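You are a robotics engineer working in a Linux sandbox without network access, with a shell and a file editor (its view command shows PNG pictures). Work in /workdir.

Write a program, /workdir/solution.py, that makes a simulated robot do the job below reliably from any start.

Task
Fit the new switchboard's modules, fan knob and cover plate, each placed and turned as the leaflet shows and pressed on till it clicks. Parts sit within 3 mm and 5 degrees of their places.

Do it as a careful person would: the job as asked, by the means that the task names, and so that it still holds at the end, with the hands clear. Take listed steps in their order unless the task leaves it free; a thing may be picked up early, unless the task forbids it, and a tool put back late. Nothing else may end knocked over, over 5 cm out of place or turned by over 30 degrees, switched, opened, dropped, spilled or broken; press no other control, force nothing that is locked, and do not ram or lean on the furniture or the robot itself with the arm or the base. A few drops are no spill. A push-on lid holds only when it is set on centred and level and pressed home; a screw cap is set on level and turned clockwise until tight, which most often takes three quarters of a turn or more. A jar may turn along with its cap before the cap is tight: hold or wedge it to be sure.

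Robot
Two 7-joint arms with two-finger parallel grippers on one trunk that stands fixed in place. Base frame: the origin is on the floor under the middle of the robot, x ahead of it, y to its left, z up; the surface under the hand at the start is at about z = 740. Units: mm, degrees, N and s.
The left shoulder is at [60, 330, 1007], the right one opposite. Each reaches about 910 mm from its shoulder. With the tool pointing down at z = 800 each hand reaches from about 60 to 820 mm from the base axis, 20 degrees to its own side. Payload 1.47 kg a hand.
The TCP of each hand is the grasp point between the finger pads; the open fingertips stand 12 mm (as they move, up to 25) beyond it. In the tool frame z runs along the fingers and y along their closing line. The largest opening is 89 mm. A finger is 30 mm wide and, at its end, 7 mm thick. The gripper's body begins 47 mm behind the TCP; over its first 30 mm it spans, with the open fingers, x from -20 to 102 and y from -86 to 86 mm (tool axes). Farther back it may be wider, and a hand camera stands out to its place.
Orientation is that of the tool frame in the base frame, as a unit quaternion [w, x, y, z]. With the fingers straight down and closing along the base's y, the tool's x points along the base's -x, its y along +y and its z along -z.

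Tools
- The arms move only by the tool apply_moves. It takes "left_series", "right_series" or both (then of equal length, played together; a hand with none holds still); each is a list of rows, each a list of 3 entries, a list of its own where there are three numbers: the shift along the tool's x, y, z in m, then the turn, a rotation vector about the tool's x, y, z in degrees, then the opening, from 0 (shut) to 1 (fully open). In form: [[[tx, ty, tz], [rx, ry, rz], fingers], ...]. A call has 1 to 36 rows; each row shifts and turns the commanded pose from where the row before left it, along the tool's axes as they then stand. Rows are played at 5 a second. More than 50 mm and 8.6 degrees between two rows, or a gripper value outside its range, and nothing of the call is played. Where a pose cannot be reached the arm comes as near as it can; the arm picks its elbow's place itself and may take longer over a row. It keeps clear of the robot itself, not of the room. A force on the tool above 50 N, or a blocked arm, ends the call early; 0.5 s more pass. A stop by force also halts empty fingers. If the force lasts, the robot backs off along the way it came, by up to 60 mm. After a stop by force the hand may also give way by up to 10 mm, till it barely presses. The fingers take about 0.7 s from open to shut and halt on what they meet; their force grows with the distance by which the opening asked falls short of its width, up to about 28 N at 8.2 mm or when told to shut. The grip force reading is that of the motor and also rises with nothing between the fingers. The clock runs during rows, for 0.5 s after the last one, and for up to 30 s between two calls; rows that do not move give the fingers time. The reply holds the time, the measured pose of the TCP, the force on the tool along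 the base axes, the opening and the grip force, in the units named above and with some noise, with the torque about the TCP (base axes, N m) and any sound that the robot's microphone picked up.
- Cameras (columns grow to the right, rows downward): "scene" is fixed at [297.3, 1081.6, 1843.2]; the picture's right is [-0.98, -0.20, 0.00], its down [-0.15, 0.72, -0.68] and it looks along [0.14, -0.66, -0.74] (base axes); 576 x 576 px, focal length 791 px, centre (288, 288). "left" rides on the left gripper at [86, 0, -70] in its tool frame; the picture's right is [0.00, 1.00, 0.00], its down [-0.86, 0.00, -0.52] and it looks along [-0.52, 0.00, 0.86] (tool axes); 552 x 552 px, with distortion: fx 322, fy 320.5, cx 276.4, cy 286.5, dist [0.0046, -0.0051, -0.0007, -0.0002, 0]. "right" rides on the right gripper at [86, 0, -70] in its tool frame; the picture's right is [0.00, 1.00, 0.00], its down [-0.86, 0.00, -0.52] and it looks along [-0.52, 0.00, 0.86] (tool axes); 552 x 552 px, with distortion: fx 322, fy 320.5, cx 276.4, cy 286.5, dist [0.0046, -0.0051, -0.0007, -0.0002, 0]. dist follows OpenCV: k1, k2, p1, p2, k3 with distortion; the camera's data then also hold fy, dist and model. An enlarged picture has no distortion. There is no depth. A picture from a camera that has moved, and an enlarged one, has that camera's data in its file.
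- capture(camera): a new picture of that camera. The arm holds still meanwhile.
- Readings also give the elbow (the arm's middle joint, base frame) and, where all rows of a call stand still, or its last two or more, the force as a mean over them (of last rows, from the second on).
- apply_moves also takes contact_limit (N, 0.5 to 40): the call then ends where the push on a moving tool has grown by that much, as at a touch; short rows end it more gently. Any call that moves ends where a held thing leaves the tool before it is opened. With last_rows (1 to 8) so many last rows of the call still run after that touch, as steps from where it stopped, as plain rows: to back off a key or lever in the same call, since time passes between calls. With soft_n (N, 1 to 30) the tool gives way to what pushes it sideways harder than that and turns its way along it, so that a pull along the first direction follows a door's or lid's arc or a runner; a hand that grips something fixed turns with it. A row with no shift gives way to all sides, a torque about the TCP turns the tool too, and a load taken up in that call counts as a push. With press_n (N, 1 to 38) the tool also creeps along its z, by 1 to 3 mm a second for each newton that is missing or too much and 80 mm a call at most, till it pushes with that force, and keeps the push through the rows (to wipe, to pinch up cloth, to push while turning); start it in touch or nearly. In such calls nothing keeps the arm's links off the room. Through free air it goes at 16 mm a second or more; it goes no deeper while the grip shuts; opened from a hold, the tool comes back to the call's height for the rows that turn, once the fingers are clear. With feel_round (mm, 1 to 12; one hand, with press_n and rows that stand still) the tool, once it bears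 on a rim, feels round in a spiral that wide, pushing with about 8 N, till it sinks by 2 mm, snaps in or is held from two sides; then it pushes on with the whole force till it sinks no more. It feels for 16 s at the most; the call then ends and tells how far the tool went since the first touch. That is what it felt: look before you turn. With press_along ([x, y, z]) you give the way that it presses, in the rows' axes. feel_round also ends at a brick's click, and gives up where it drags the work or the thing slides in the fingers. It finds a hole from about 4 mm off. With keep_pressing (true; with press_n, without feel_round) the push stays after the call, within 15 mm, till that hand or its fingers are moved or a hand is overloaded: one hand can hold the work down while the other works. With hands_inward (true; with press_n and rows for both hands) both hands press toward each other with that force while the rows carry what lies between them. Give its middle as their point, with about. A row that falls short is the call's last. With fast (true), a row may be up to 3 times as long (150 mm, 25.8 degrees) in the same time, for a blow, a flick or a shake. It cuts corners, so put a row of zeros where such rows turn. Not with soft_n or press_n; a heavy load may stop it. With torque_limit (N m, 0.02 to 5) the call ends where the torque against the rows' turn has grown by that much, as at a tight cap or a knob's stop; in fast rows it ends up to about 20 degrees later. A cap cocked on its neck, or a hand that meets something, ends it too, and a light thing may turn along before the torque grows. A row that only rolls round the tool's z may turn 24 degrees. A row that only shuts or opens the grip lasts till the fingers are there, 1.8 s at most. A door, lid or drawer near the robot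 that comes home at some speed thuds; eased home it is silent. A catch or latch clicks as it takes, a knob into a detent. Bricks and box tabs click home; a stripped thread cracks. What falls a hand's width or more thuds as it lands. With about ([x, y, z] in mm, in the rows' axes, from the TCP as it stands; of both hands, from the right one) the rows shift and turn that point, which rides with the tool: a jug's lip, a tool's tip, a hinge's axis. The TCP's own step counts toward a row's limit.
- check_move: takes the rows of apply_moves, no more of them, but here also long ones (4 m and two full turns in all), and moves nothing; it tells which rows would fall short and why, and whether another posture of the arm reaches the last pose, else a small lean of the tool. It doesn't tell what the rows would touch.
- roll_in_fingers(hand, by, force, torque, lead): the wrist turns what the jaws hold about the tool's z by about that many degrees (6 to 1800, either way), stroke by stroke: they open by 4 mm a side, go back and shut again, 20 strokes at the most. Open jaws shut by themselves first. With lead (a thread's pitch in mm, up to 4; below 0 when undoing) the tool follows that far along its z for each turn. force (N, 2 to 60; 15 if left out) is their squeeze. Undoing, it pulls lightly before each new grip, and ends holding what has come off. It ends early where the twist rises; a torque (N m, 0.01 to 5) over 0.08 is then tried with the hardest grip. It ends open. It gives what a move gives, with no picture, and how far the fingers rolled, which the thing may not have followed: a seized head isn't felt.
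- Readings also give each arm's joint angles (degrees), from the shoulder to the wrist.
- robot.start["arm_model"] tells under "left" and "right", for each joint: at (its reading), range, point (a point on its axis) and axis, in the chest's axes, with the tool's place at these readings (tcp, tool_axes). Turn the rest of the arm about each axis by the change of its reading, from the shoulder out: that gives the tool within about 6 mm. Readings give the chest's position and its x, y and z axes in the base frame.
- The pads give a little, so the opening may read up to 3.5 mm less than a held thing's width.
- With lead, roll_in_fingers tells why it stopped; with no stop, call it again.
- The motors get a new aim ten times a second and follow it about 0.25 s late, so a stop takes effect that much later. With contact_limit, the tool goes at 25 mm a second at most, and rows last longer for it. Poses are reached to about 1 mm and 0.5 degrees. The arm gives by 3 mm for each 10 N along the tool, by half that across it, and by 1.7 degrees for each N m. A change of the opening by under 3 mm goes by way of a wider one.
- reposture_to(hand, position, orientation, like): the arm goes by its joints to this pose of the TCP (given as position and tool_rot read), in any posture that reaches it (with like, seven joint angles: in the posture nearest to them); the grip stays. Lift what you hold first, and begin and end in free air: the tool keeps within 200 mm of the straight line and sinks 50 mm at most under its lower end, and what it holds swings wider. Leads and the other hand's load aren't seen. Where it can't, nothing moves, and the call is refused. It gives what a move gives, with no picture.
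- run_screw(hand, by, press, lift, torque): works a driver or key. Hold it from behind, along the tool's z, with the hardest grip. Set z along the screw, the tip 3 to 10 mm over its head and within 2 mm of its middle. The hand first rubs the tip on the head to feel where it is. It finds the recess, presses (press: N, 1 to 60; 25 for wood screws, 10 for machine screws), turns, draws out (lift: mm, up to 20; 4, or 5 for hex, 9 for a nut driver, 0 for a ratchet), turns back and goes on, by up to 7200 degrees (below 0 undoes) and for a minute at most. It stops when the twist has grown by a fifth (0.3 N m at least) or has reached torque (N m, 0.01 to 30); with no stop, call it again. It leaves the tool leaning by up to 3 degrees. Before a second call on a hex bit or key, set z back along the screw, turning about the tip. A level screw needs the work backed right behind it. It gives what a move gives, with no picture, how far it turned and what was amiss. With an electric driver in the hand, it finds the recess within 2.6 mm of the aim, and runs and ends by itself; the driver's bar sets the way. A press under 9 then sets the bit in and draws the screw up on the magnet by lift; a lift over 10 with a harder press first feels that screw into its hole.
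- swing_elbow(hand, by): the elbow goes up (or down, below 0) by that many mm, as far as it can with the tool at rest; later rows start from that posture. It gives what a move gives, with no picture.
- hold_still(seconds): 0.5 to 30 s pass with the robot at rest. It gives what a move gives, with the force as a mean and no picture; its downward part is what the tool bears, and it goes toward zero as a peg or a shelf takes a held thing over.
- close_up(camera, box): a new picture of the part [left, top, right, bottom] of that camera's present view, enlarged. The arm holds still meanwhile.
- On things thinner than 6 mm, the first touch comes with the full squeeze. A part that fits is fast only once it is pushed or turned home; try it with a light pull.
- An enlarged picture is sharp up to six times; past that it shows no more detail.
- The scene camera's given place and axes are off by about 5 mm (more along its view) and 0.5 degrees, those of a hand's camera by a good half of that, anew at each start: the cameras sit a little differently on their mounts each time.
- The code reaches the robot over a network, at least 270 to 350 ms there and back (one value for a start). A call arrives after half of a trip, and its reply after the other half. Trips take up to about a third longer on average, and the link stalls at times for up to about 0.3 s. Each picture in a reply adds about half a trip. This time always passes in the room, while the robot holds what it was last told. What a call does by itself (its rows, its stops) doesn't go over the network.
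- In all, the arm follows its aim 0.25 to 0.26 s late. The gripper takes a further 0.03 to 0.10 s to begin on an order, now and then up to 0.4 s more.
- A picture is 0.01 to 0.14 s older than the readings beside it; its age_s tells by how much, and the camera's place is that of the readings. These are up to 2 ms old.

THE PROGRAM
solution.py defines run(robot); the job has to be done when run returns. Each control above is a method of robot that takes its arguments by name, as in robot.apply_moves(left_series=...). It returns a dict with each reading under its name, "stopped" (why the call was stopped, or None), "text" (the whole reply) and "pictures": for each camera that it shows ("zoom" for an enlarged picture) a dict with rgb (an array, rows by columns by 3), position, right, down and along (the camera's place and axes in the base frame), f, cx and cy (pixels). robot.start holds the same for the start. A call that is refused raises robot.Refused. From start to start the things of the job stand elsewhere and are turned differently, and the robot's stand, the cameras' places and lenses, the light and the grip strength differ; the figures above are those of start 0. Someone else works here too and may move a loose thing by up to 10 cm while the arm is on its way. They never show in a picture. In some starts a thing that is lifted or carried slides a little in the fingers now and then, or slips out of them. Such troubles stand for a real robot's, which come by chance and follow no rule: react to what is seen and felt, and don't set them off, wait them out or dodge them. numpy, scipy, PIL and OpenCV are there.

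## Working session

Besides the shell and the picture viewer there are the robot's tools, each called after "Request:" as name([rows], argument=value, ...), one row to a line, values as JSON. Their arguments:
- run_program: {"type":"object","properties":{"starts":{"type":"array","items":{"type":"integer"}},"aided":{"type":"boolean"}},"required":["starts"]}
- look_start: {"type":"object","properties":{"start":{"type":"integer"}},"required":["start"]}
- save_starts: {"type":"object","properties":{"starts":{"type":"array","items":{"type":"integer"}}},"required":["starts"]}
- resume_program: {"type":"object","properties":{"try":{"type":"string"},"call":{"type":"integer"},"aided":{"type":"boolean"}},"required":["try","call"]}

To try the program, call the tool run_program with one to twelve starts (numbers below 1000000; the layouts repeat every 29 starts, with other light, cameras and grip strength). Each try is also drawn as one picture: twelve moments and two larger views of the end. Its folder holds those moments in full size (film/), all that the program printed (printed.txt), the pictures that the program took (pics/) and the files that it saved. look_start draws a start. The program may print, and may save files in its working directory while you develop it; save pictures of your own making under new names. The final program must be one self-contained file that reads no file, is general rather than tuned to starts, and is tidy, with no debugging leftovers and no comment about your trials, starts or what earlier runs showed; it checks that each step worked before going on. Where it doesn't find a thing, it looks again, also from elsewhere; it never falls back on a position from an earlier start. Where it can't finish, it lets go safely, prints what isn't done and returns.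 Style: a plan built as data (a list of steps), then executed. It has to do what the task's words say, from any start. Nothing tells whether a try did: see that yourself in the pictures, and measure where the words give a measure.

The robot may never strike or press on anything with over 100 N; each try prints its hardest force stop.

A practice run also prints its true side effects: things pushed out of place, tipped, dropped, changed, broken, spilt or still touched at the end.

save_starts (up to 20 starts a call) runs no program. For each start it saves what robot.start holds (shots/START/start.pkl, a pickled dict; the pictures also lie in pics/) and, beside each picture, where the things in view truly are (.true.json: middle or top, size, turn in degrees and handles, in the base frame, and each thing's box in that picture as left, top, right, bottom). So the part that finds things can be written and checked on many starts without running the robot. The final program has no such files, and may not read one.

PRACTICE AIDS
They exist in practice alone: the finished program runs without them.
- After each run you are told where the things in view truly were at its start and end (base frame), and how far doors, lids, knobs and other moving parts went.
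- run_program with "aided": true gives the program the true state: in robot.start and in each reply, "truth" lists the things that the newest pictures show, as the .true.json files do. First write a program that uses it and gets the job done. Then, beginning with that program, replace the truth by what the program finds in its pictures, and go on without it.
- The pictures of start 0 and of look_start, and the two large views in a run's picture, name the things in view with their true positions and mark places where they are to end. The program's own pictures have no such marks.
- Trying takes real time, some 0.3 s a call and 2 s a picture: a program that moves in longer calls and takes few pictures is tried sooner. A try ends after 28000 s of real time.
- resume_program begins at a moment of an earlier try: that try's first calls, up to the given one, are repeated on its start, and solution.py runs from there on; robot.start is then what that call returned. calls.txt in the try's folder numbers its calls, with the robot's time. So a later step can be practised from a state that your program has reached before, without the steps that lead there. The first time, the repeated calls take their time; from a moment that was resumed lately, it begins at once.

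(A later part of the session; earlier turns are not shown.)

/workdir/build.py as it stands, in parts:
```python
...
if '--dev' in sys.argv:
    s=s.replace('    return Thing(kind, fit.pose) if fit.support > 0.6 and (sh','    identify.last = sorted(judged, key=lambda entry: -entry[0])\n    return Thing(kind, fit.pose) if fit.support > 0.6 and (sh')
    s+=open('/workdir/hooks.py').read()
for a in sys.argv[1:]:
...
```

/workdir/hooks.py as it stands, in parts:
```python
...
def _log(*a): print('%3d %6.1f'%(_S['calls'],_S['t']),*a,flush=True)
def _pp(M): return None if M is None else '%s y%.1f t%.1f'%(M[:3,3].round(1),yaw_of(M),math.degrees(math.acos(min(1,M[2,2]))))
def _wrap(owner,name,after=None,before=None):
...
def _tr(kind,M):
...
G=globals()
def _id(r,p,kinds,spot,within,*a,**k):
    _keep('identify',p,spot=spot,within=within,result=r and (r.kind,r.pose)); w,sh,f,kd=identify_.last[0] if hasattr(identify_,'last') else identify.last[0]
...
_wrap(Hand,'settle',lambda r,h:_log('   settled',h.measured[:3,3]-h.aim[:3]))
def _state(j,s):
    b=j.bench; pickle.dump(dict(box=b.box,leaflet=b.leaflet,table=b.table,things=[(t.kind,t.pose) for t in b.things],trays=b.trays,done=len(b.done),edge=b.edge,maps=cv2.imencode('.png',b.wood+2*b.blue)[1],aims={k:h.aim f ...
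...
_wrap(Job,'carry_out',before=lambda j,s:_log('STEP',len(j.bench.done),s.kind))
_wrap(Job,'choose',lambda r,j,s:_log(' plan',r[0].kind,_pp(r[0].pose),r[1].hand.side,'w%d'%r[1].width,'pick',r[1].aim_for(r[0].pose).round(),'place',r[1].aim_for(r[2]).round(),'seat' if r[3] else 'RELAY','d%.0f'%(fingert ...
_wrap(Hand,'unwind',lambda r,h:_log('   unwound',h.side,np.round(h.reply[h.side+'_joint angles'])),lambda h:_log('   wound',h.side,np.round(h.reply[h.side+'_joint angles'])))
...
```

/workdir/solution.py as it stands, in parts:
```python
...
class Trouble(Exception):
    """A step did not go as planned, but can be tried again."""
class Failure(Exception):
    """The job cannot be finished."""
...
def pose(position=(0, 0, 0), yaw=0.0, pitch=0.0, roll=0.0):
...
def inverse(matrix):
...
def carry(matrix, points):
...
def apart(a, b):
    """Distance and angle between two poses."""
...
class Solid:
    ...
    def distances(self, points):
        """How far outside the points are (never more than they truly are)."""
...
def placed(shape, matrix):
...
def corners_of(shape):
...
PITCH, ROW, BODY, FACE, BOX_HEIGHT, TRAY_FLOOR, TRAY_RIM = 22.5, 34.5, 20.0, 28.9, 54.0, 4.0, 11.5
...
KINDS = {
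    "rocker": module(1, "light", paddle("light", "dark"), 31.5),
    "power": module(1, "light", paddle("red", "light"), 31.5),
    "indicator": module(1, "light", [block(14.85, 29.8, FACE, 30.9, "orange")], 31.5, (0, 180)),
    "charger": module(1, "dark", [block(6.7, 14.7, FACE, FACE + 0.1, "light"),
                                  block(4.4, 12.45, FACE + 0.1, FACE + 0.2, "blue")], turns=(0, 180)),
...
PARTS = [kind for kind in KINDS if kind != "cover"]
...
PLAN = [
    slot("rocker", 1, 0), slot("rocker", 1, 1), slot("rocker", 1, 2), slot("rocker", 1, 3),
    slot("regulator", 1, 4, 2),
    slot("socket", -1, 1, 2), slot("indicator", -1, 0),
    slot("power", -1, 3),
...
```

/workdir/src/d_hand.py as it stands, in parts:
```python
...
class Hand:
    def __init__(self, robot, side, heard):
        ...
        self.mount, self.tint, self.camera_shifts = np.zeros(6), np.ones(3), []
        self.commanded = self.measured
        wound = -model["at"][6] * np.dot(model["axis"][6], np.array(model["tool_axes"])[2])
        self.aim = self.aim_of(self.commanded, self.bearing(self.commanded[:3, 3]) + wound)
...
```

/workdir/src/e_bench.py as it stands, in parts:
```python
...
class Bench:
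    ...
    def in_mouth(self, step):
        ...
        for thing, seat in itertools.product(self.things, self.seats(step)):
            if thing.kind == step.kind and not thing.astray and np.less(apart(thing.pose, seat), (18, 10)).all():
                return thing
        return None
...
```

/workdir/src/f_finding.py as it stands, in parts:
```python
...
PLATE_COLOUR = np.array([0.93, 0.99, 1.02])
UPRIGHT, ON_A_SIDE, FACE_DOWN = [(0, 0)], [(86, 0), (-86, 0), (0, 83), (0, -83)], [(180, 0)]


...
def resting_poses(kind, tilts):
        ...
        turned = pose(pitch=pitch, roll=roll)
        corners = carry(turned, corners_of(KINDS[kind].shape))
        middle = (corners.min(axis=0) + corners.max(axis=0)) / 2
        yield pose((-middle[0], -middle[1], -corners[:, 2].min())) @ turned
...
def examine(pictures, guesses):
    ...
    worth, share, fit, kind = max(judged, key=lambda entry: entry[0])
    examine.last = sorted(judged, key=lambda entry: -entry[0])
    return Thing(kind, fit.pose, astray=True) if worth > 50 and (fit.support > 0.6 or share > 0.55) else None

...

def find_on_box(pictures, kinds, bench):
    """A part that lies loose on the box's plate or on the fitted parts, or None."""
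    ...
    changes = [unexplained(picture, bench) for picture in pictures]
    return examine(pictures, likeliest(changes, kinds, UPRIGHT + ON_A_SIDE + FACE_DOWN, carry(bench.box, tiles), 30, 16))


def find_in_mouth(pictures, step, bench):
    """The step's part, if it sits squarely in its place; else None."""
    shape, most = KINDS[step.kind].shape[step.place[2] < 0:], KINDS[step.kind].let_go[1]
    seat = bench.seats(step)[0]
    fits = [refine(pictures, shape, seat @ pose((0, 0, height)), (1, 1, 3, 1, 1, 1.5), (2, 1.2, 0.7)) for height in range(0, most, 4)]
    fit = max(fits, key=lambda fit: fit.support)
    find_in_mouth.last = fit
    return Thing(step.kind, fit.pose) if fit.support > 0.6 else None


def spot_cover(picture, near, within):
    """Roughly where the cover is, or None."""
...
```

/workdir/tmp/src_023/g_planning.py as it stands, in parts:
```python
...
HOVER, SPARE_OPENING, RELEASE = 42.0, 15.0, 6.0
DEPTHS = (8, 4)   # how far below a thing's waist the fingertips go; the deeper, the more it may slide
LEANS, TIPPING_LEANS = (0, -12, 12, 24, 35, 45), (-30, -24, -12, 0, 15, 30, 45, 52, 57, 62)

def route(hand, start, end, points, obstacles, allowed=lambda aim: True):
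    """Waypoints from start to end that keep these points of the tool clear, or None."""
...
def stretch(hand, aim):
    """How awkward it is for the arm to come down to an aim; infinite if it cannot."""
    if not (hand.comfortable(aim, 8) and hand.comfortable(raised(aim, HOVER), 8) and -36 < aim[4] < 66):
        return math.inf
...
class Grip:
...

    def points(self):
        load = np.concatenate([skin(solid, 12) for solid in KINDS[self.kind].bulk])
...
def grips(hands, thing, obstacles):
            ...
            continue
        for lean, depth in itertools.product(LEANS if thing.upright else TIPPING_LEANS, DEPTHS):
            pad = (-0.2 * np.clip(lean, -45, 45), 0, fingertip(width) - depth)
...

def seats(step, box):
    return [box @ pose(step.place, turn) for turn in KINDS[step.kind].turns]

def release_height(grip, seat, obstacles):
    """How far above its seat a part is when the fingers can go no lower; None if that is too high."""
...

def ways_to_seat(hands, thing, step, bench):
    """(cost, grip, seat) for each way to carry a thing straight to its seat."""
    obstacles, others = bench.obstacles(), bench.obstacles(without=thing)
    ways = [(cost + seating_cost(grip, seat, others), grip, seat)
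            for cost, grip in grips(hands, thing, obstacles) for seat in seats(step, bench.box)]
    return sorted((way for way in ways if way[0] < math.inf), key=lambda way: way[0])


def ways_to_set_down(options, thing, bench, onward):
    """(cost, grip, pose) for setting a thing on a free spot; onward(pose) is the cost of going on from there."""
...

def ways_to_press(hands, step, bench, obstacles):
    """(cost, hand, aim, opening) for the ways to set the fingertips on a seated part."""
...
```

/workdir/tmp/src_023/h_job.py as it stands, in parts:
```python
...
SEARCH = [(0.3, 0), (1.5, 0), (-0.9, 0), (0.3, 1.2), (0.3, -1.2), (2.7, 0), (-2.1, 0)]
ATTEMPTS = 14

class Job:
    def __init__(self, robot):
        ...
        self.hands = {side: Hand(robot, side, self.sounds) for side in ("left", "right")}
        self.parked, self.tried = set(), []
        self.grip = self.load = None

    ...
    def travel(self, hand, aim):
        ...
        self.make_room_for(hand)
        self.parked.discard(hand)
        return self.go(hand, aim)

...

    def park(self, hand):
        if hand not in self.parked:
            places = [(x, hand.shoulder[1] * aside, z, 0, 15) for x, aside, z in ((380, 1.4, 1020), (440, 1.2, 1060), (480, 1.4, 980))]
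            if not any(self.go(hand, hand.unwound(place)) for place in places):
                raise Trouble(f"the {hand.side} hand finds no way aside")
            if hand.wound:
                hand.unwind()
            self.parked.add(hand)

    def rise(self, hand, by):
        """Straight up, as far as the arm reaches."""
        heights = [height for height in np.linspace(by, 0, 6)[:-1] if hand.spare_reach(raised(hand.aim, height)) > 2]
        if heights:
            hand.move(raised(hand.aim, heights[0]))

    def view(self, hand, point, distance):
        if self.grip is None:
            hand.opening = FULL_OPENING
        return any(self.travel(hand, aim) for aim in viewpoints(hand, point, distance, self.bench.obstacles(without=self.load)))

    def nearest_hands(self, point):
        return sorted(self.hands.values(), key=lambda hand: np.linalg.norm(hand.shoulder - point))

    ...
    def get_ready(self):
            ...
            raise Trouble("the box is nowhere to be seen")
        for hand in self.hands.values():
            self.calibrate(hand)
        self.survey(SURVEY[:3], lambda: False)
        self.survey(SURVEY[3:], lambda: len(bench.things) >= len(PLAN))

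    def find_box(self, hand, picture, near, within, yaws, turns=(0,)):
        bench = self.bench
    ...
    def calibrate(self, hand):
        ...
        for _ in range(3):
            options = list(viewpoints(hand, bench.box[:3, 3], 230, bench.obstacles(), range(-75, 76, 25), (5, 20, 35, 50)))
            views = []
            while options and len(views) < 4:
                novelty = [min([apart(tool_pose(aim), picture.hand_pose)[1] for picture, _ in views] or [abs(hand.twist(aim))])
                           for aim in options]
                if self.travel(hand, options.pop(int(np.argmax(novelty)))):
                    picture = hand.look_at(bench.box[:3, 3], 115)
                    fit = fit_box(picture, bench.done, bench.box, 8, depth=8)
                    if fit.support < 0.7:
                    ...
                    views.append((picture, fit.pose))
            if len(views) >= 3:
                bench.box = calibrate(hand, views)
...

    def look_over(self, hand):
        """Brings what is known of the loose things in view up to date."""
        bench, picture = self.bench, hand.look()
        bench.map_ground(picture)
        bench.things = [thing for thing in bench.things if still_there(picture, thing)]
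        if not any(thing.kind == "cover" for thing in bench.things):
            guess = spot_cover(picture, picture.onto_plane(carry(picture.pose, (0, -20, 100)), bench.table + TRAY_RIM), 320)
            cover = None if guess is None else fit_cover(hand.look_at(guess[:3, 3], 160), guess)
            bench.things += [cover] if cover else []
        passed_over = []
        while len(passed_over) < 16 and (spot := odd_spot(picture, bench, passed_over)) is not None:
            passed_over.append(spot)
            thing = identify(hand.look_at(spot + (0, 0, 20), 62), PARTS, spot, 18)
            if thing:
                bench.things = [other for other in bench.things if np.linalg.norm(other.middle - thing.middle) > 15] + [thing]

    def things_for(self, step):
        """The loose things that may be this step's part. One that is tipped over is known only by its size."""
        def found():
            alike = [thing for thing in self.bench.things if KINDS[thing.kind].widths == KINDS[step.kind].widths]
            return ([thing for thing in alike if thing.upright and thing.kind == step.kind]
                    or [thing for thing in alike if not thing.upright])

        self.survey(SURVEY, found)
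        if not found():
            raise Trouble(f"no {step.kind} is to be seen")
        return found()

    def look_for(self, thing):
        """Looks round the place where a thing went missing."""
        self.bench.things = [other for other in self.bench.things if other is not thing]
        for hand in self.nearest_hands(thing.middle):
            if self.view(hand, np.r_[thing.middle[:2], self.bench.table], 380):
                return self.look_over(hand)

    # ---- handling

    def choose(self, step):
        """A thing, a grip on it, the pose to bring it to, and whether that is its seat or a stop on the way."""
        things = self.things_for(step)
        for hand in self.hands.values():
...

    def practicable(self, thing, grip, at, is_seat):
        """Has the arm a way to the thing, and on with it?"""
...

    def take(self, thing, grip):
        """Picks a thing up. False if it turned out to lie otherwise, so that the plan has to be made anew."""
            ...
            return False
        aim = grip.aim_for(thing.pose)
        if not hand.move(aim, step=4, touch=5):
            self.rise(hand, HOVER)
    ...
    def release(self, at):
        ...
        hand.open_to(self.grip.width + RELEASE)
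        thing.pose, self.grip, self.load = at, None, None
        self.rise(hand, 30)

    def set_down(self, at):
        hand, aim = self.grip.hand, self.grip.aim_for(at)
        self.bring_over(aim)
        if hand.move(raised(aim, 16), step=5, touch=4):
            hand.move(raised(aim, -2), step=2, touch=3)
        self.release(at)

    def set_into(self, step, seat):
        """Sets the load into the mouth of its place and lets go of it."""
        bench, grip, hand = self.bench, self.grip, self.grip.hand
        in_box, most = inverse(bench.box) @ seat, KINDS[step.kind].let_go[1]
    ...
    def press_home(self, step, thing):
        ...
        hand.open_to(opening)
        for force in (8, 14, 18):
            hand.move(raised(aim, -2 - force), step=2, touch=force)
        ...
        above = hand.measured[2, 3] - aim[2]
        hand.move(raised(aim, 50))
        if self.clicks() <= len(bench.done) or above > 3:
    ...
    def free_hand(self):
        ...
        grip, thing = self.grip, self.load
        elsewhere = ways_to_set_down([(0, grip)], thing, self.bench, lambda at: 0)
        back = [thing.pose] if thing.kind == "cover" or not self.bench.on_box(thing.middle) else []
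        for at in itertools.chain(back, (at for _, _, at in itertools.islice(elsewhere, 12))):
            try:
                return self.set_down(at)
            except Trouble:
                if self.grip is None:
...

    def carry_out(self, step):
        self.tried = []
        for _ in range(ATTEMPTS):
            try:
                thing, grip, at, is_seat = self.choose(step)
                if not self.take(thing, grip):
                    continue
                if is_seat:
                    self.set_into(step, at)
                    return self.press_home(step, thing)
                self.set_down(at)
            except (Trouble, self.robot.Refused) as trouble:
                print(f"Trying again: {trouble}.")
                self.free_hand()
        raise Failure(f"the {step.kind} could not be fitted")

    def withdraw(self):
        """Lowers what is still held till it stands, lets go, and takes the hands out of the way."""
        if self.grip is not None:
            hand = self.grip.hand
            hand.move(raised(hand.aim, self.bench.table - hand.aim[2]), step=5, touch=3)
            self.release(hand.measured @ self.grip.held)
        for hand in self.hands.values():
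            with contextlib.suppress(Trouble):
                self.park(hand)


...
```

```bash
cd /workdir; sleep 240; cat tmp/e1b.txt tmp/e1t.txt tmp/e1n.txt
```

```text
start58 rocker True tilt 0 ->0 err [-0.  -0.   0.3] w408 sh0.81 sup0.88 rival w40 sup0.35 37s
start58 charger True tilt 86 ->170 err [-6.3 -7.8  3.5] w113 sh0.77 sup0.34 rival w83 sup0.31 31s
start61 power True tilt 85 ->85 err [-1.1 -0.4  0.6] w317 sh0.67 sup0.72 rival w4 sup0.38 28s
start61 rocker True tilt 0 ->0 err [-0.4  0.   0.5] w404 sh0.83 sup0.88 rival w173 sup0.58 34s
start61 charger True tilt 0 ->1 err [-0.4 -0.1  0.1] w386 sh0.77 sup0.88 rival w163 sup0.55 29s
start67 power True tilt 0 ->0 err [-0.1 -0.3  0.6] w498 sh0.80 sup0.84 rival w-91 sup0.27 26s
start67 charger True tilt 85 ->86 err [-0.7 -0.4  0.3] w153 sh0.58 sup0.56 rival w84 sup0.40 26s
start72 power True tilt 0 ->0 err [0.3 0.2 0.4] w444 sh0.61 sup0.85 rival w27 sup0.33 26s
start72 rocker True tilt 0 ->1 err [0.1 0.6 0.3] w332 sh0.86 sup0.79 rival w35 sup0.37 28s
start72 charger True tilt 85 ->87 err [ 0.1 -0.2 -0. ] w340 sh0.83 sup0.89 rival w175 sup0.52 32s
start73 power True tilt 0 ->0 err [ 0.2 -0.2  0.3] w417 sh0.61 sup0.79 rival w11 sup0.31 31s
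start73 rocker True tilt 85 ->84 err [ 0.6  0.  -0.3] w240 sh0.49 sup0.67 rival w46 sup0.40 32s
start73 charger True tilt 0 ->1 err [ 0.4  0.2 -0.1] w302 sh0.39 sup0.79 rival w12 sup0.32 25s
start83 power True tilt 0 ->0 err [-0.6  0.9  0.3] w506 sh0.77 sup0.87 rival w-77 sup0.26 24s
start83 rocker True tilt 0 ->1 err [-0.5  0.2  0.4] w407 sh0.78 sup0.85 rival w54 sup0.43 25s
start58 rocker True tilt 85 ->82 err [-1.2  0.5  0.1] w311 sh0.84 sup0.75 rival w16 sup0.37 9s
start58 socket True tilt 85 ->86 err [-0.4  0.2 -0.5] w357 sh0.63 sup0.75 rival w-141 sup0.20 12s
start58 blank True tilt 93 ->93 err [-0.7 -0.1 -0.3] w261 sh0.55 sup0.79 rival w22 sup0.42 8s
start61 rocker True tilt 180 ->180 err [ 0.4 -0.4 -0.4] w352 sh0.74 sup0.94 rival w-8 sup0.47 8s
start61 socket False tilt 0 ->83 err [-19.7  21.2   6.6] w-31 sh-0.05 sup0.00 rival w-33 sup0.00 10s
start61 blank True tilt 0 ->0 err [-0.1 -0.3 -0.6] w312 sh0.79 sup0.94 rival w-52 sup0.38 7s
start67 rocker True tilt 85 ->86 err [-0.5  0.1  0.3] w289 sh0.69 sup0.83 rival w-54 sup0.28 9s
start72 rocker True tilt 0 ->1 err [-0.3 -0.3  0.2] w444 sh0.82 sup0.98 rival w-149 sup0.23 7s
start72 socket True tilt 85 ->86 err [-0.5  0.3 -0.6] w448 sh0.71 sup0.85 rival w-63 sup0.31 10s
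start72 blank True tilt 0 ->0 err [ 0.3 -0.2 -0.5] w300 sh0.79 sup0.90 rival w-60 sup0.34 6s
start73 rocker True tilt 0 ->1 err [ 0.1 -0.6 -0.4] w384 sh0.80 sup0.87 rival w-100 sup0.25 8s
start73 socket True tilt 83 ->82 err [ 0.2 -0.3  0.9] w485 sh0.83 sup0.85 rival w-185 sup0.19 9s
start73 blank True tilt 85 ->84 err [ 0.2 -0.3 -0. ] w243 sh0.66 sup0.74 rival w50 sup0.45 6s
start80 rocker True tilt 83 ->82 err [-0.1  0.4 -0.3] w320 sh0.79 sup0.87 rival w-13 sup0.39 10s
start80 socket True tilt 0 ->1 err [-0.4 -0.3  0.2] w446 sh0.86 sup0.68 rival w-138 sup0.15 13s
start80 blank True tilt 85 ->86 err [ 0.2 -0.1  0.4] w272 sh0.60 sup0.81 rival w32 sup0.48 6s
start83 rocker True tilt 85 ->84 err [ 0.4 -0.7  0.1] w373 sh0.63 sup0.89 rival w-85 sup0.26 7s
start83 socket True tilt 0 ->1 err [ 0.2 -0.4  0. ] w637 sh0.86 sup0.92 rival w-120 sup0.17 9s
start83 blank True tilt 85 ->85 err [-0.2 -0.6  1.3] w250 sh0.59 sup0.76 rival w37 sup0.42 7s
start58 charger True w133 sh0.62 sup0.53 [-24.01  28.08  28.69]
start58 socket False w83 sh0.55 sup0.34 [-26.47  34.78  21.68]
start58 knob False w-8 sh0.76 sup0.23 [ 9.35 32.36 15.05]
   mouth rocker False 0.18   mouth rocker False 0.34   mouth rocker False 0.27   mouth rocker True 0.73   mouth regulator True 0.58   mouth socket False 0.20   mouth indicator False 0.25   mouth power False 0.30   mouth blank False 0.19   mouth charger False 0.27   mouth knob True 0.85   mouth cover False 0.42
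start61 charger False w132 sh0.47 sup0.59 [73.25 -3.16 30.65]
start61 socket False w-36 sh0.26 sup0.29 [66.43  6.78 28.35]
start61 knob False w28 sh0.81 sup0.32 [82.9  -3.   14.96]
   mouth rocker False 0.20   mouth rocker False 0.35   mouth rocker False 0.31   mouth rocker True 0.74   mouth regulator True 0.59   mouth socket False 0.23   mouth indicator False 0.25   mouth power False 0.30   mouth blank False 0.21   mouth charger False 0.25   mouth knob True 0.71   mouth cover False 0.34
start67 charger False w-68 sh-0.06 sup0.34 [45.03 26.72 31.41]
start67 socket False w-66 sh0.39 sup0.25 [  9.63 -13.53  23.65]
start67 knob False w-6 sh0.60 sup0.27 [59.22 10.06 15.3 ]
   mouth rocker False 0.21   mouth rocker False 0.27   mouth rocker False 0.24   mouth rocker True 0.75   mouth regulator True 0.61   mouth socket False 0.24   mouth indicator False 0.21   mouth power False 0.29   mouth blank False 0.28   mouth charger False 0.29   mouth knob True 0.85   mouth cover False 0.28
start72 charger True w82 sh0.77 sup0.37 [  5.5  -22.28  36.02]
start72 socket False w-13 sh-0.02 sup0.20 [-105.28   71.2    20.03]
start72 knob False w-8 sh0.78 sup0.32 [-15.25  31.76  13.45]
   mouth rocker False 0.27   mouth rocker False 0.36   mouth rocker False 0.26   mouth rocker True 0.94   mouth regulator True 0.71   mouth socket False 0.22   mouth indicator False 0.31   mouth power False 0.24   mouth blank False 0.24   mouth charger False 0.34   mouth knob True 0.74   mouth cover False 0.37
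start73 charger True w115 sh0.81 sup0.37 [-11.97 -31.9   28.45]
start73 socket False w5 sh0.30 sup0.33 [-17.4   34.66  31.43]
start73 knob False w0 sh0.74 sup0.19 [14.81 31.86 10.51]
   mouth rocker False 0.18   mouth rocker False 0.38   mouth rocker False 0.27   mouth rocker True 0.82   mouth regulator True 0.62   mouth socket False 0.26   mouth indicator False 0.27   mouth power False 0.30   mouth blank False 0.14   mouth charger False 0.27   mouth knob True 0.69   mouth cover False 0.30
start83 charger False w41 sh0.47 sup0.38 [ 28.95 -14.5    9.29]
start83 socket False w-33 sh0.35 sup0.25 [ 38.11 -18.35  24.53]
start83 knob False w23 sh0.75 sup0.41 [43.95 -6.16 13.13]
   mouth rocker False 0.24   mouth rocker False 0.22   mouth rocker False 0.44   mouth rocker True 0.70   mouth regulator True 0.50   mouth socket False 0.19   mouth indicator False 0.22   mouth power False 0.34   mouth blank False 0.33   mouth charger False 0.38   mouth knob True 0.69   mouth cover False 0.22
```

```bash
cd /workdir; cat > tmp/ed.py <<'E'
from sub import *
cut('src/f_finding.py','def find_in_mouth(','def spot_cover','''def find_in_mouth(pictures, step, bench):
    """The step's part, if it sits squarely in its place; else None."""
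    shape = KINDS[step.kind].shape[step.place[2] < 0:]
    fits = [refine(pictures, shape, bench.seats(step)[0] @ pose((0, 0, height)), (1, 1, 3, 1, 1, 1.5), (2, 1.2, 0.7))
            for height in range(0, KINDS[step.kind].let_go[1], 4)]
    fit = max(fits, key=lambda fit: fit.support)
    marks = np.mean([marks_seen(picture, shape, fit.pose) for picture in pictures])
    return Thing(step.kind, fit.pose) if fit.support > 0.55 and marks > -0.2 else None


''')
sub('src/f_finding.py','    examine.last = sorted(judged, key=lambda entry: -entry[0])\n','')
sub('src/f_finding.py','corners_of(KINDS[kind].shape))\n        middle','corners_of(KINDS[kind].bulk))\n        middle')
sub('src/f_finding.py','''UPRIGHT, ON_A_SIDE, FACE_DOWN = [(0, 0)], [(86, 0), (-86, 0), (0, 83), (0, -83)], [(180, 0)]
''','''# The ways in which a part can lie, as pitch and roll.
UPRIGHT, ON_A_SIDE = [(0, 0)], [(86, 0), (-86, 0), (0, 83), (0, -83)]
ANY_WAY = UPRIGHT + ON_A_SIDE + [(180, 0)]
''')
sub('src/f_finding.py','UPRIGHT + ON_A_SIDE + FACE_DOWN','ANY_WAY')
# ---- planning
f='src/g_planning.py'
cut(f,'DEPTHS = (8, 4)','def route(','''# How far below a thing's waist the fingertips go (the deeper, the more it may slide), and how they lean.
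DEPTHS, LEANS = (8, 4), (0, -12, 12, 24, 35, 45)
TIPPING_DEPTHS, TIPPING_LEANS = (8, 4, 1), (-30, -24, -12, 0, 15, 30, 45, 52, 57, 62)
LEAN_RANGE = (-36, 66)
ON_AN_EDGE = [(12, 0), (-12, 0), (0, 12), (0, -12)]   # from these tilts a part drops back upright


''')
sub(f,'and -36 < aim[4] < 66):','and LEAN_RANGE[0] < aim[4] < LEAN_RANGE[1]):')
sub(f,'''    def points(self):''','''    def suits(self, at):
        """Can the hand hold the thing tilted like this, with its closing line level?"""
        return abs((at @ inverse(self.held))[2, 1]) < 0.25 and LEAN_RANGE[0] < self.aim_for(at)[4] < LEAN_RANGE[1]

    def points(self):''')
sub(f,'itertools.product(LEANS if thing.upright else TIPPING_LEANS, DEPTHS):','itertools.product(*((TIPPING_LEANS, TIPPING_DEPTHS) if thing.astray else (LEANS, DEPTHS))):')
cut(f,'def seats(step, box):','def release_height','')
sub(f,'for seat in seats(step, bench.box)]','for seat in bench.seats(step)]')
cut(f,'def ways_to_set_down(','def ways_to_press','''def ways_to_set_down(options, thing, bench, tilts, onward):
    """(grip, pose) for setting a thing on a free spot, best first; onward(pose) is the cost of going on from there."""
    others, ways = bench.obstacles(without=thing), []
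    spots = sorted(bench.free_spots(without=thing), key=lambda spot: np.linalg.norm(spot - bench.box[:3, 3] + (150, 0, 0)))
    for rest in resting_poses(thing.kind, tilts):
        suited = [(cost, grip) for cost, grip in options if grip.suits(rest)][:8]
        for spot, yaw in itertools.product(spots[:60], range(0, 360, 30)) if suited else ():
            at = pose(spot, yaw) @ rest
            further = min(onward(at), 15) + np.linalg.norm(spot - thing.middle) / 400
            ways += [(cost + stretch(grip.hand, grip.aim_for(at)) + further, grip, at) for cost, grip in suited]
    for _, grip, at in sorted((way for way in ways if way[0] < math.inf), key=lambda way: way[0]):
        load = corners_of(placed(KINDS[thing.kind].bulk, pose((0, 0, 4)) @ at))
        if (crowding(grip.aim_for(at), grip.width + RELEASE, others) < 2
                and min(solid.distances(load).min() for solid in others) > 2):
            yield grip, at


def onward_cost(hands, thing, step, bench):
    """A function that tells the cost of carrying a thing to its seat from a pose on the table."""
    others = bench.obstacles(without=thing)
    options = [(cost + seating_cost(grip, seat, others), grip) for seat in bench.seats(step)
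               for cost, grip in grips(hands, Thing(thing.kind, seat @ pose((0, 0, 25))), others)]
    options = sorted(options, key=lambda option: option[0])[:6]
    return lambda at: min([cost + stretch(grip.hand, grip.aim_for(at)) for cost, grip in options], default=math.inf)


def righting_cost(hands, at):
    """How awkward it is to take a part that lies on its side in such a way that it can be stood up."""
    facing = math.degrees(math.atan2(at[1, 2], at[0, 2]))
    return min(stretch(hand, np.r_[at[:3, 3], facing, -24]) for hand in hands)


def ways_to_carry(hands, things, step, bench):
    """(thing, grip, pose, whether that is its seat): first straight to the seat, then to spots from which it is easier."""
    ways = [(cost, thing, grip, seat) for thing in things if not thing.astray
            for cost, grip, seat in ways_to_seat(hands, thing, step, bench)]
    for _, thing, grip, seat in sorted(ways, key=lambda way: way[0])[:16]:
        yield thing, grip, seat, True
    for thing in sorted(things, key=lambda thing: thing.astray):
        options = sorted(grips(hands, thing, bench.obstacles()), key=lambda option: option[0])
        onward = onward_cost(hands, thing, step, bench)
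        stages = [(UPRIGHT, onward), (ON_AN_EDGE, onward), (ON_A_SIDE, functools.partial(righting_cost, hands))]
        for tilts, cost in stages if thing.astray else stages[:1]:
            for grip, at in itertools.islice(ways_to_set_down(options, thing, bench, tilts, cost), 30):
                yield thing, grip, at, False


''')
cut(f,'def ways_to_seat(','def ways_to_set_down','''def ways_to_seat(hands, thing, step, bench):
    """(cost, grip, seat) for each way to carry a thing straight to its seat."""
    obstacles, others = bench.obstacles(), bench.obstacles(without=thing)
    ways = [(cost + seating_cost(grip, seat, others) + 0.5 * grip.hand.parked, grip, seat)
            for cost, grip in grips(hands, thing, obstacles) for seat in bench.seats(step)]
    return [way for way in ways if way[0] < math.inf]


''')
sub('src/d_hand.py','        self.commanded = self.measured\n        wound =','        self.commanded, self.parked = self.measured, False\n        wound =')
# ---- job
f='src/h_job.py'
sub(f,'ATTEMPTS = 14','ATTEMPTS = 18')
sub(f,'        self.parked, self.tried = set(), []\n','        self.tried, self.doubts = [], []\n')
sub(f,'        self.parked.discard(hand)\n','        hand.parked = False\n')
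cut(f,'    def park(self, hand):','    def rise(','''    def park(self, hand):
        """Takes a hand out of the way, and its arm back to an easy posture."""
        places = [(x, hand.shoulder[1] * aside, z, 0, 15) for x, aside, z in ((380, 1.4, 1020), (440, 1.2, 1060), (480, 1.4, 980))]
        for _ in range(2):
            if hand.parked:
                return
            hand.parked = any(self.go(hand, hand.unwound(place)) for place in places)
            if not hand.parked:
                self.rise(hand, 150)
            if hand.strain > 35 and hand.aim[2] > self.bench.table + 180:
                hand.unwind()
        if not hand.parked:
            raise Trouble(f"the {hand.side} hand finds no way aside")

    def stand_back(self, strain=0):
        """Parks the hands whose arms are strained by at least this much."""
        for hand in self.hands.values():
            if hand.strain >= strain:
                with contextlib.suppress(Trouble):
                    self.park(hand)

''')
sub(f,'''    def nearest_hands(self, point):''','''    def views_of(self, hand, point, radius):
        """Enlarged pictures of a point, from directions as different as they can be."""
        hand.opening = FULL_OPENING
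        options, taken = list(viewpoints(hand, point, 230, self.bench.obstacles(), range(-75, 76, 25), (5, 20, 35, 50))), []
        while options:
            novelty = [min([apart(tool_pose(aim), other)[1] for other in taken] or [abs(hand.twist(aim))]) for aim in options]
            if self.travel(hand, options.pop(int(np.argmax(novelty)))):
                taken.append(hand.measured)
                yield hand.look_at(point, radius)

    def pictures_of(self, point, radius):
        """Three pictures of a point from different sides, without the known loose things."""
        views = (self.views_of(hand, point, radius) for hand in self.nearest_hands(point))
        pictures = list(itertools.islice(itertools.chain.from_iterable(views), 3))
        for picture, thing in itertools.product(pictures, self.bench.things):
            picture.blank_out(placed(KINDS[thing.kind].bulk, thing.pose), margin=0)
        return pictures

    def nearest_hands(self, point):''')
sub(f,'''        self.survey(SURVEY[3:], lambda: len(bench.things) >= len(PLAN))
''','''        self.survey(SURVEY[3:], lambda: not bench.missing())
        self.look_closer(bench.box[:3, 3])
''')
cut(f,'            options = list(viewpoints(hand, bench.box[:3, 3], 230','            if len(views) >= 3:','''            views = []
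            for picture in itertools.islice(self.views_of(hand, bench.box[:3, 3], 115), 4):
                fit = fit_box(picture, bench.done, bench.box, 8, depth=8)
                if fit.support < 0.7:
                    break
                views.append((picture, fit.pose))
''')
cut(f,'    def look_over(self, hand):','    def practicable(','''    def look_over(self, hand):
        """Brings what is known of the loose things in view up to date."""
        bench, picture = self.bench, hand.look()
        bench.map_ground(picture)
        bench.things = [thing for thing in bench.things if still_there(picture, thing)]
        for height in (bench.table + TRAY_RIM, bench.box[2, 3] + 10):
            if "cover" in bench.missing():
                guess = spot_cover(picture, picture.onto_plane(carry(picture.pose, (0, -20, 100)), height), 320)
                cover = None if guess is None else fit_cover(hand.look_at(guess[:3, 3], 160), guess)
                bench.things += [cover] if cover else []
        passed_over = []
        while len(passed_over) < 16 and (spot := odd_spot(picture, bench, passed_over)) is not None:
            passed_over.append(spot)
            thing = identify(hand.look_at(spot + (0, 0, 20), 62), spot, 18)
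            if thing:
                bench.add(thing)
            else:
                self.doubts.append(spot)

    def look_closer(self, near):
        """Looks from several sides for missing parts: where something unknown was seen, and then on the box."""
        bench, spots, self.doubts = self.bench, sorted(self.doubts, key=lambda spot: np.linalg.norm(spot - near)), []
        while spots and (kinds := [kind for kind in bench.missing() if kind in PARTS]):
            spot = spots[0]
            spots = [other for other in spots if np.linalg.norm(other - spot) > 15]
            pictures = self.pictures_of(spot + (0, 0, 15), 75)
            if pictures and (thing := examine(pictures, likeliest(pictures, kinds, ANY_WAY, [spot], 22, 16))):
                bench.add(thing)
        step = PLAN[len(bench.done)]
        if self.tried and step.kind in bench.missing() and (pictures := self.pictures_of(bench.box[:3, 3], 130)):
            thing = find_in_mouth(pictures, step, bench) or (step.kind in PARTS and find_on_box(pictures, step.kind, bench))
            if thing:
                bench.add(thing)

    def look_for(self, thing):
        """Looks round the place where a thing went missing."""
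        bench = self.bench
        bench.things = [other for other in bench.things if other is not thing]
        for hand in self.nearest_hands(thing.middle):
            if bench.on_box(thing.middle) and self.view(hand, bench.box[:3, 3], 340):
                self.check_box(hand)
            if self.view(hand, np.r_[thing.middle[:2], bench.table], 380):
                self.look_over(hand)
                break
        self.look_closer(thing.middle)

    def things_for(self, step):
        """The loose things that may be this step's part. One that lies on the box is in the way, and goes first."""
        def found():
            return [thing for thing in bench.things if thing.kind == step.kind]

        bench = self.bench
        for _ in range(2):
            if not found():
                surplus = Counter(thing.kind for thing in bench.things) - bench.wanted()
                bench.things = [thing for thing in bench.things if thing.kind not in surplus]
                self.survey(SURVEY, lambda: not bench.missing())
                self.look_closer(bench.box[:3, 3])
        if not found():
            raise Failure(f"no {step.kind} is to be seen")
        return [thing for thing in found() if bench.on_box(thing.middle)] or found()

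    # ---- handling

    def choose(self, step, things):
        """A thing, a grip on it, the pose to bring it to, and whether that is its seat; untried grips first."""
        self.stand_back(strain=85)
        for again in (False, True):
            for thing, grip, at, is_seat in ways_to_carry(list(self.hands.values()), things, step, self.bench):
                pick = grip.aim_for(thing.pose)
                if any(np.allclose(pick, aim, atol=6) for aim in self.tried) == again and self.practicable(thing, grip, at, is_seat):
                    self.tried.append(pick)
                    return thing, grip, at, is_seat
        raise Trouble(f"there is no way to carry the {step.kind}")

''')
cut(f,'    def take(self, thing, grip):','        aim = grip.aim_for(thing.pose)\n        if not hand.move(aim, step=4','''    def as_planned(self, hand, thing):
        """Takes a thing's exact pose from above it. False if it is another thing or lies otherwise than thought."""
        if thing.kind == "cover":
            seen = fit_cover(hand.look(), thing.pose)
        else:
            seen = identify(hand.look_at(thing.middle, 55), np.r_[thing.middle[:2], self.bench.floor(thing.middle)], 12)
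        if seen is None:
            self.rise(hand, 40)
            self.look_for(thing)
            return False
        before, known_as = thing.pose, thing.kind
        turned = [seen.pose @ pose(yaw=turn) for turn in KINDS[seen.kind].turns]
        thing.kind, thing.pose = seen.kind, min(turned, key=lambda at: apart(at, before)[1])
        return thing.kind == known_as and np.less(apart(before, thing.pose), (7, 8)).all()

    def take(self, thing, grip):
        """Picks a thing up. False if the plan has to be made anew."""
        hand = grip.hand
        hand.opening = grip.width + SPARE_OPENING
        if not self.travel(hand, raised(grip.aim_for(thing.pose), HOVER)):
            raise Trouble(f"the hand does not get to the {thing.kind}")
        if not (thing.astray or self.as_planned(hand, thing)):
            return False
''')
sub(f,'''        thing.pose, self.grip, self.load = at, None, None
''','''        thing.pose, thing.astray, self.grip, self.load = at, False, None, None
''')
cut(f,'    def set_down(self, at):','    def set_into','''    def set_down(self, at):
        hand, thing, aim = self.grip.hand, self.load, self.grip.aim_for(at)
        self.bring_over(aim)
        if hand.move(raised(aim, 16), step=5, touch=4):
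            hand.move(raised(aim, -2), step=2, touch=3)
        self.release(at)
        if at[2, 2] < 0.999:
            self.look_for(thing)

''')
cut(f,'        for force in (8, 14, 18):','        hand.move(raised(aim, 50))','''        for number, force in enumerate(KINDS[step.kind].presses):
            hand.move(raised(aim, -2 - force), step=min(force / 3, 2), touch=force)
            above = hand.measured[2, 3] - aim[2]
            if self.clicks() > len(bench.done) or (number and above > KINDS[step.kind].let_go[1] + 2):
                break
''')
cut(f,'        elsewhere = ways_to_set_down(','            try:\n                return self.set_down','''        back = [thing.pose] if thing.kind == "cover" or not self.bench.on_box(thing.middle) else []
        elsewhere = (at for tilts in (UPRIGHT, ON_A_SIDE) for _, at in ways_to_set_down([(0, grip)], thing, self.bench, tilts, lambda at: 0))
        for at in itertools.chain(back, itertools.islice(elsewhere, 12)):
''')
cut(f,'    def carry_out(self, step):','    def withdraw','''    def carry_out(self, step):
        self.tried = []
        for _ in range(ATTEMPTS):
            try:
                things = self.things_for(step)
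                if thing := self.bench.in_mouth(step):
                    return self.press_home(step, thing)
                thing, grip, at, is_seat = self.choose(step, things)
                if not self.take(thing, grip):
                    continue
                if is_seat:
                    self.set_into(step, at)
                else:
                    self.set_down(at)
            except (Trouble, self.robot.Refused) as trouble:
                print(f"Trying again: {trouble}.")
                self.free_hand()
                self.stand_back()
        raise Failure(f"the {step.kind} could not be fitted")

''')
cut(f,'''        for hand in self.hands.values():
            with contextlib.suppress(Trouble):
                self.park(hand)


def run''','def run','''        self.stand_back()


''') if False else None
sub(f,'''            self.release(hand.measured @ self.grip.held)
        for hand in self.hands.values():
            with contextlib.suppress(Trouble):
                self.park(hand)
''','''            self.release(hand.measured @ self.grip.held)
        self.stand_back()
''')
sub('src/f_finding.py','def find_on_box(pictures, kinds, bench):','def find_on_box(pictures, kind, bench):')
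sub('src/f_finding.py','likeliest(changes, kinds, ANY_WAY','likeliest(changes, [kind], ANY_WAY')
# dev files
sub('hooks.py','def _id(r,p,kinds,spot,within,*a,**k):','def _id(r,p,spot,within,*a,**k):')
sub('hooks.py','''def _state(j,s):''','''def _ex(r,P,g):
    w,sh,f,kd=examine_.last[0]; _log('  examine',[p.n for p in P],r and r.kind,_pp(f.pose),'%s w%d sh%.2f sup%.2f'%(kd,w,sh,f.support),_tr(kd,f.pose))
examine_=examine
_wrap(G,'examine',_ex)
_wrap(G,'find_in_mouth',lambda r,P,s,b:_log('  in mouth',[p.n for p in P],r and _pp(inverse(b.seats(s)[0])@r.pose)))
_wrap(Job,'look_for',before=lambda j,t:_log('  LOOK FOR',t.kind,t.middle))
_wrap(Job,'press_home',before=lambda j,s,t:_log('  press',s.kind))
def _state(j,*s):''')
sub('hooks.py',"lambda r,j,s:_log(' plan'","lambda r,j,*s:_log(' plan'")
for f in ('build.py','dev.py'):
    s=open(f).read()
    a="('    return Thing(kind, fit.pose) if fit.support > 0.6 and (sh','    identify.last = sorted(judged, key=lambda entry: -entry[0])\\n    return Thing(kind, fit.pose) if fit.support > 0.6 and (sh')"
    assert a in s
    open(f,'w').write(s.replace(a,a+".replace('    return Thing(kind, fit.pose, astray=True)','    examine.last = sorted(judged, key=lambda entry: -entry[0])\\n    return Thing(kind, fit.pose, astray=True)')"))
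E
./py tmp/ed.py; python3 build.py --dev; python3 -m pyflakes solution.py 2>&1 | head; grep -n "upright\|\.wound\|self.parked" src/*.py; cat tmp/plan.py
```

```text
1707 lines
python3.13: No module named pyflakes
src/d_hand.py:44:        self.commanded, self.parked = self.measured, False
src/f_finding.py:114:    """The part that stands upright near a spot on the table, or None."""
src/g_planning.py:8:ON_AN_EDGE = [(12, 0), (-12, 0), (0, 12), (0, -12)]   # from these tilts a part drops back upright
# offline planner test: plan.py [layouts...]
from dev import *
class Fake:
    class Refused(Exception): pass
    def __init__(s,st): s.start=st
    def check_move(s,**k): return {'text':''}
def setup(s):
    st=load(f'shots/{s}/start.pkl'); job=Job(Fake(st)); b=job.bench; T={}
    for c in ['scene','right','left']:
        try: d=json.load(open(f'shots/{s}/pics/000_{c}.true.json'))
        except: continue
        for t in d['things']: T[t['name'],tuple(t['centre'])]=t
    b.wood[:]=1; xs=[]
    for t in T.values():
        n=t['name']; c=np.array(t['centre'])
        if n=='grid box': b.box=pose(c+(0,0,27),t['yaw'])
        elif 'leaflet' in n: b.leaflet=pose((*c[:2],740),t['yaw'])@pose((0,-95,0))
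        elif 'tray' in n: b.trays.append(np.float32(carry(pose(c,t['yaw']),[(i*t['size'][0]/2,j*t['size'][1]/2,0) for i,j in((-1,-1),(1,-1),(1,1),(-1,1))])[:,:2]))
        else:
            k=[k for k in KINDS if k in n]
            if k:
                at=pose((*c[:2],t['foot_top_z'][0]),t['yaw'])
                if t['tilt']>45: at=at@list(resting_poses(k[0],True))[0]
                b.things.append(Thing(k[0],at))
        if 'leaflet' not in n: xs.append(c[0])
    x0=min(xs)-45; b.edge=np.float32([(x0,-560),(1100,-560),(1100,800),(x0,800)])
    def park(h):
        h.aim=h.unwound((380,h.shoulder[1]*1.4,1020,0,15)); h.commanded=tool_pose(h.aim); job.parked.add(h)
    job.park=park; job.survey=lambda *a:None
    for h in job.hands.values(): park(h)
    return job
if __name__=='__main__':
  for s in [int(a) for a in sys.argv[1:]] or range(29):
    job=setup(s); b=job.bench; out=[]; t0=time.process_time()
    if b.box is None: print(s,'no box'); continue
    for step in PLAN:
        job.tried=[]; o=step.kind[:4]+':'
        for _ in range(4):
            try: thing,grip,at,seat=job.choose(step)
            except Trouble as e: o+='?' if 'seen' in str(e) else 'NOWAY'; thing=None; break
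            a=grip.aim_for(thing.pose); d=fingertip(grip.width)-carry(grip.held,(0,0,KINDS[thing.kind].waist))[2]
            o+='%s%d/%d%s'%(grip.hand.side[0],grip.width//10,a[4],'s' if d<6 else '')
            h=grip.hand; h.aim=raised(grip.aim_for(at),42); h.commanded=tool_pose(h.aim); job.parked.discard(h)
            thing.pose=at
            if seat: break
            o+='>'
        if thing: b.things.remove(thing)
        b.done.append(step); out.append(o)
    print(s,b.box[:2,3],' '.join(out),'%.0fs'%(time.process_time()-t0),flush=True)
```

```bash
cd /workdir; cat > tmp/ed.py <<'E'
from sub import *
sub('src/h_job.py','if self.tried and step.kind in','if step.kind in')
sub('src/e_bench.py','''            if thing.kind == step.kind and not thing.astray and np.less(apart(thing.pose, seat), (18, 10)).all():
''','''            square = (abs(carry(inverse(seat), thing.pose[:3, 3])) < (2.5, 2.5, 18)).all() and apart(seat, thing.pose)[1] < 6
            if thing.kind == step.kind and square and not thing.astray:
''')
f='tmp/plan.py'
sub(f,'at=at@list(resting_poses(k[0],True))[0]','at=at@list(resting_poses(k[0],ON_A_SIDE))[0]')
sub(f,'Thing(k[0],at)','Thing(k[0],at,t["tilt"]>45)')
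sub(f,'job.parked.add(h)','h.parked=True')
sub(f,'job.parked.discard(h)','h.parked=False')
sub(f,'job.survey=lambda *a:None','job.survey=job.look_closer=lambda *a:None; job.stand_back=lambda **k:None')
sub(f,'job.choose(step)','job.choose(step,job.things_for(step))')
sub(f,'except Trouble as e','except (Trouble,Failure) as e')
sub(f,'            thing.pose=at\n','            thing.pose=at if at[2,2]<.9 or at[2,2]>.999 else pose((*at[:2,3],b.floor(at[:3,3])),yaw_of(at)); thing.astray=at[2,2]<.9\n')
E
./py tmp/ed.py; cat > tmp/p2.py <<'E'
import sys; sys.path.insert(0,'tmp')
from ds import *
from plan import Fake
import os
st=load('shots/0/start.pkl')
for d in drops():
    f='tmp/drop_%s_%d.pkl'%(d['run'],d['call'])
    if not os.path.exists(f): continue
    kind,at=load(f); job=Job(Fake(st)); b=job.bench=bench_of(d['run'],d['call']); t0=time.process_time()
    b.things=[t for t in b.things if t.kind!='regulator']; thing=Thing(kind,at,True); b.things.append(thing)
    def park(h): h.aim=h.unwound((380,h.shoulder[1]*1.4,1020,0,15)); h.commanded=tool_pose(h.aim); h.parked=True
    job.park=park; job.stand_back=lambda **k:None
    for h in job.hands.values(): park(h)
    step=[s for s in PLAN if s.kind==kind][0]; o=''; job.tried=[]
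    for _ in range(5):
        try: _,grip,to,seat=job.choose(step,[thing])
        except Trouble: o+=' NOWAY(%d grips)'%len(list(grips(list(job.hands.values()),thing,b.obstacles()))); break
        a=grip.aim_for(thing.pose); dd=fingertip(grip.width)-carry(grip.held,(0,0,KINDS[kind].waist))[2]
        o+=' %s w%d d%.0f %d>%d t%.0f'%(grip.hand.side[0],grip.width,dd,a[4],grip.aim_for(to)[4],math.degrees(math.acos(min(1,to[2,2]))))
        if seat: break
        thing.pose=to if to[2,2]<.9 or to[2,2]>.999 else pose((*to[:2,3],b.floor(to[:3,3])),yaw_of(to)); thing.astray=to[2,2]<.9
    print(d['run'][4:],d['where'],kind,at[:3,3].round(),'t%.0f'%math.degrees(math.acos(at[2,2])),o,'%.0fs'%(time.process_time()-t0),flush=True)
E
export OMP_NUM_THREADS=1 OPENBLAS_NUM_THREADS=1; timeout 560 ./py tmp/plan.py 18 1 2 4 11 13 15 20 21 24 > tmp/plan.txt 2>&1 & timeout 560 ./py tmp/p2.py; wait; cat tmp/plan.txt
```

```text
start58 table rocker [ 673. -311.  753.] t82  r w44 d8 52>-29 t0 l w44 d8 0>0 t0 2s
start58 table socket [ 636. -213.  764.] t86  r w44 d8 -24>61 t0 r w44 d8 0>0 t0 4s
start58 table blank [ 514. -118.  759.] t93  r w44 d1 -30>62 t0 r w44 d8 0>0 t0 4s
start58 box rocker [592. 110. 794.] t0  l w44 d8 0>0 t0 l w44 d8 0>0 t0 4s
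start58 box charger [625.  89. 822.] t170  NOWAY(14 grips) 2s
start61 table rocker [ 819. -212.  772.] t180  NOWAY(5 grips) 3s
start61 table socket [ 609. -177.  764.] t83  r w44 d8 52>-31 t0 r w44 d8 0>0 t0 3s
start61 table blank [ 710. -235.  744.] t0  r w44 d8 0>0 t0 r w21 d8 0>0 t0 4s
start61 box power [617.   6. 804.] t85  r w44 d8 57>-28 t0 r w44 d8 0>0 t0 3s
start61 box rocker [608.  91. 794.] t0  l w44 d8 0>0 t0 l w44 d8 0>0 t0 3s
start61 box charger [672. 162. 795.] t1  l w44 d8 0>0 t0 l w44 d8 0>0 t0 3s
start67 table rocker [ 623. -268.  754.] t86  NOWAY(0 grips) 1s
start67 box power [593. -94. 794.] t0  r w21 d8 0>0 t0 l w44 d8 0>0 t0 3s
start67 box charger [569. -66. 803.] t86  r w44 d8 56>-29 t0 l w44 d8 0>0 t0 3s
start72 table rocker [ 580. -173.  744.] t1  r w44 d8 0>0 t0 l w44 d8 0>0 t0 3s
start72 table socket [ 730. -295.  764.] t86  NOWAY(0 grips) 1s
start72 table blank [ 643. -336.  744.] t0  r w21 d8 0>0 t0 r w44 d8 0>0 t0 3s
start72 box power [572.  27. 794.] t0  r w44 d8 0>0 t0 l w44 d8 0>0 t0 3s
start72 box rocker [688.  93. 794.] t1  l w44 d8 0>0 t0 l w44 d8 0>0 t0 2s
start72 box charger [658. -26. 803.] t87  r w44 d4 52>-35 t0 r w44 d8 0>0 t0 3s
start73 table rocker [ 608. -436.  739.] t1  r w21 d8 0>0 t0 l w44 d8 0>0 t0 2s
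start73 table socket [ 728. -252.  764.] t82  r w44 d4 52>-30 t0 l w44 d8 0>0 t0 1s
start73 table blank [ 658. -260.  753.] t84  NOWAY(0 grips) 1s
start73 box power [650.  19. 794.] t0  l w44 d8 0>0 t0 l w21 d8 0>0 t0 2s
start73 box rocker [666.  48. 803.] t84  l w44 d1 0>-1 t86 l w44 d4 -11>62 t12 l w21 d8 0>0 t0 3s
start73 box charger [648.  -5. 794.] t1  l w44 d8 0>0 t0 l w44 d8 0>0 t0 2s
start80 table rocker [ 723. -261.  764.] t82  r w21 d4 -29>52 t0 l w44 d8 0>0 t0 2s
start80 table socket [ 588. -259.  745.] t1  r w44 d8 0>0 t0 r w44 d8 0>0 t0 2s
start80 table blank [ 502. -236.  753.] t86  r w44 d8 -24>61 t0 r w44 d8 0>0 t0 2s
start83 table rocker [ 646. -120.  753.] t84  r w44 d8 51>-31 t0 l w44 d8 12>12 t0 2s
start83 table socket [ 614. -148.  745.] t1  r w44 d8 0>0 t0 l w44 d8 0>0 t0 2s
start83 table blank [ 729. -318.  754.] t85  NOWAY(0 grips) 1s
start83 box power [573.  87. 794.] t0  l w44 d8 0>0 t0 l w44 d8 0>0 t0 2s
start83 box rocker [566. 108. 794.] t1  r w21 d8 0>0 t0 l w21 d8 12>12 t0 2s
18 [644. 161.] rock:l4/0 rock:l4/0 rock:l4/35 rock:r4/0>l4/0 regu:l4/12 sock:l4/0 indi:l4/0 powe:r4/52s>l4/0 blan:r4/0 char:r2/12>l4/0 knob:r2/12s>l2/0 cove:l2/0 19s
1 [696. 124.] rock:l4/0 rock:r2/34>l4/0 rock:r2/12>l4/0 rock:r4/0>l4/0 regu:r4/24>l4/-11 sock:r4/24 indi:l4/12 powe:r4/24 blan:l4/0 char:l4/0 knob:l2/12s cove:l2/0 14s
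2 [683.  54.] rock:l4/24 rock:r4/45 rock:r4/34 rock:r4/0>l4/11 regu:r4/34 sock:r4/12 indi:r4/11 powe:l4/0 blan:r4/0 char:r2/24>r4/0 knob:r2/11s cove:l2/0 11s
4 [733. 103.] rock:r4/34 rock:r2/12>l4/24 rock:r2/45>l4/11 rock:r4/0>l4/12 regu:r4/12 sock:r4/0>l4/12 indi:r2/12>l4/11 powe:r4/0>l4/0 blan:r4/24 char:l4/0 knob:r2/12s cove:l2/11s 16s
11 [696. 118.] rock:l4/0 rock:l4/0 rock:r4/0>l4/0 rock:r4/45 regu:r4/35 sock:r4/24 indi:r4/45 powe:l4/0 blan:r4/12 char:l4/0 knob:r2/24s cove:l2/0 6s
13 [693.  14.] rock:l2/11 rock:r4/35 rock:r4/0>l4/24 rock:r4/0>l4/24 regu:r4/12s sock:r4/0 indi:r2/24s powe:r2/0 blan:r4/0 char:r4/0 knob:r2/24s>r2/11s cove:l2/0 10s
15 [690.  71.] rock:l4/0 rock:l4/0 rock:r4/45 rock:r4/0>l4/11 regu:r4/44 sock:r4/12 indi:r4/24 powe:r2/12s blan:r4/0 char:r4/0 knob:r2/24s cove:l2/0 6s
20 [683. 118.] rock:l4/0 rock:l4/0 rock:r4/24 rock:r4/0>l4/0 regu:r4/0>l4/0 sock:r4/11 indi:r4/35 powe:r4/34>l4/0 blan:r4/35 char:r4/24 knob:l2/0 cove:l2/0 10s
21 [693.  12.] rock:l2/11 rock:l4/12 rock:r4/35 rock:r4/24 regu:r4/12s sock:r4/24>l4/0 indi:l4/0 powe:r4/0 blan:r4/0 char:r4/0 knob:r2/12s>r2/12s cove:l2/0 8s
24 [692.   5.] rock:r2/24 rock:r4/34 rock:r4/35>l4/24 rock:r2/12>r4/24 regu:r4/24 sock:r4/0 indi:l4/0 powe:r4/0 blan:r4/0 char:r4/0 knob:r2/12s cove:l2/12s 7s
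```

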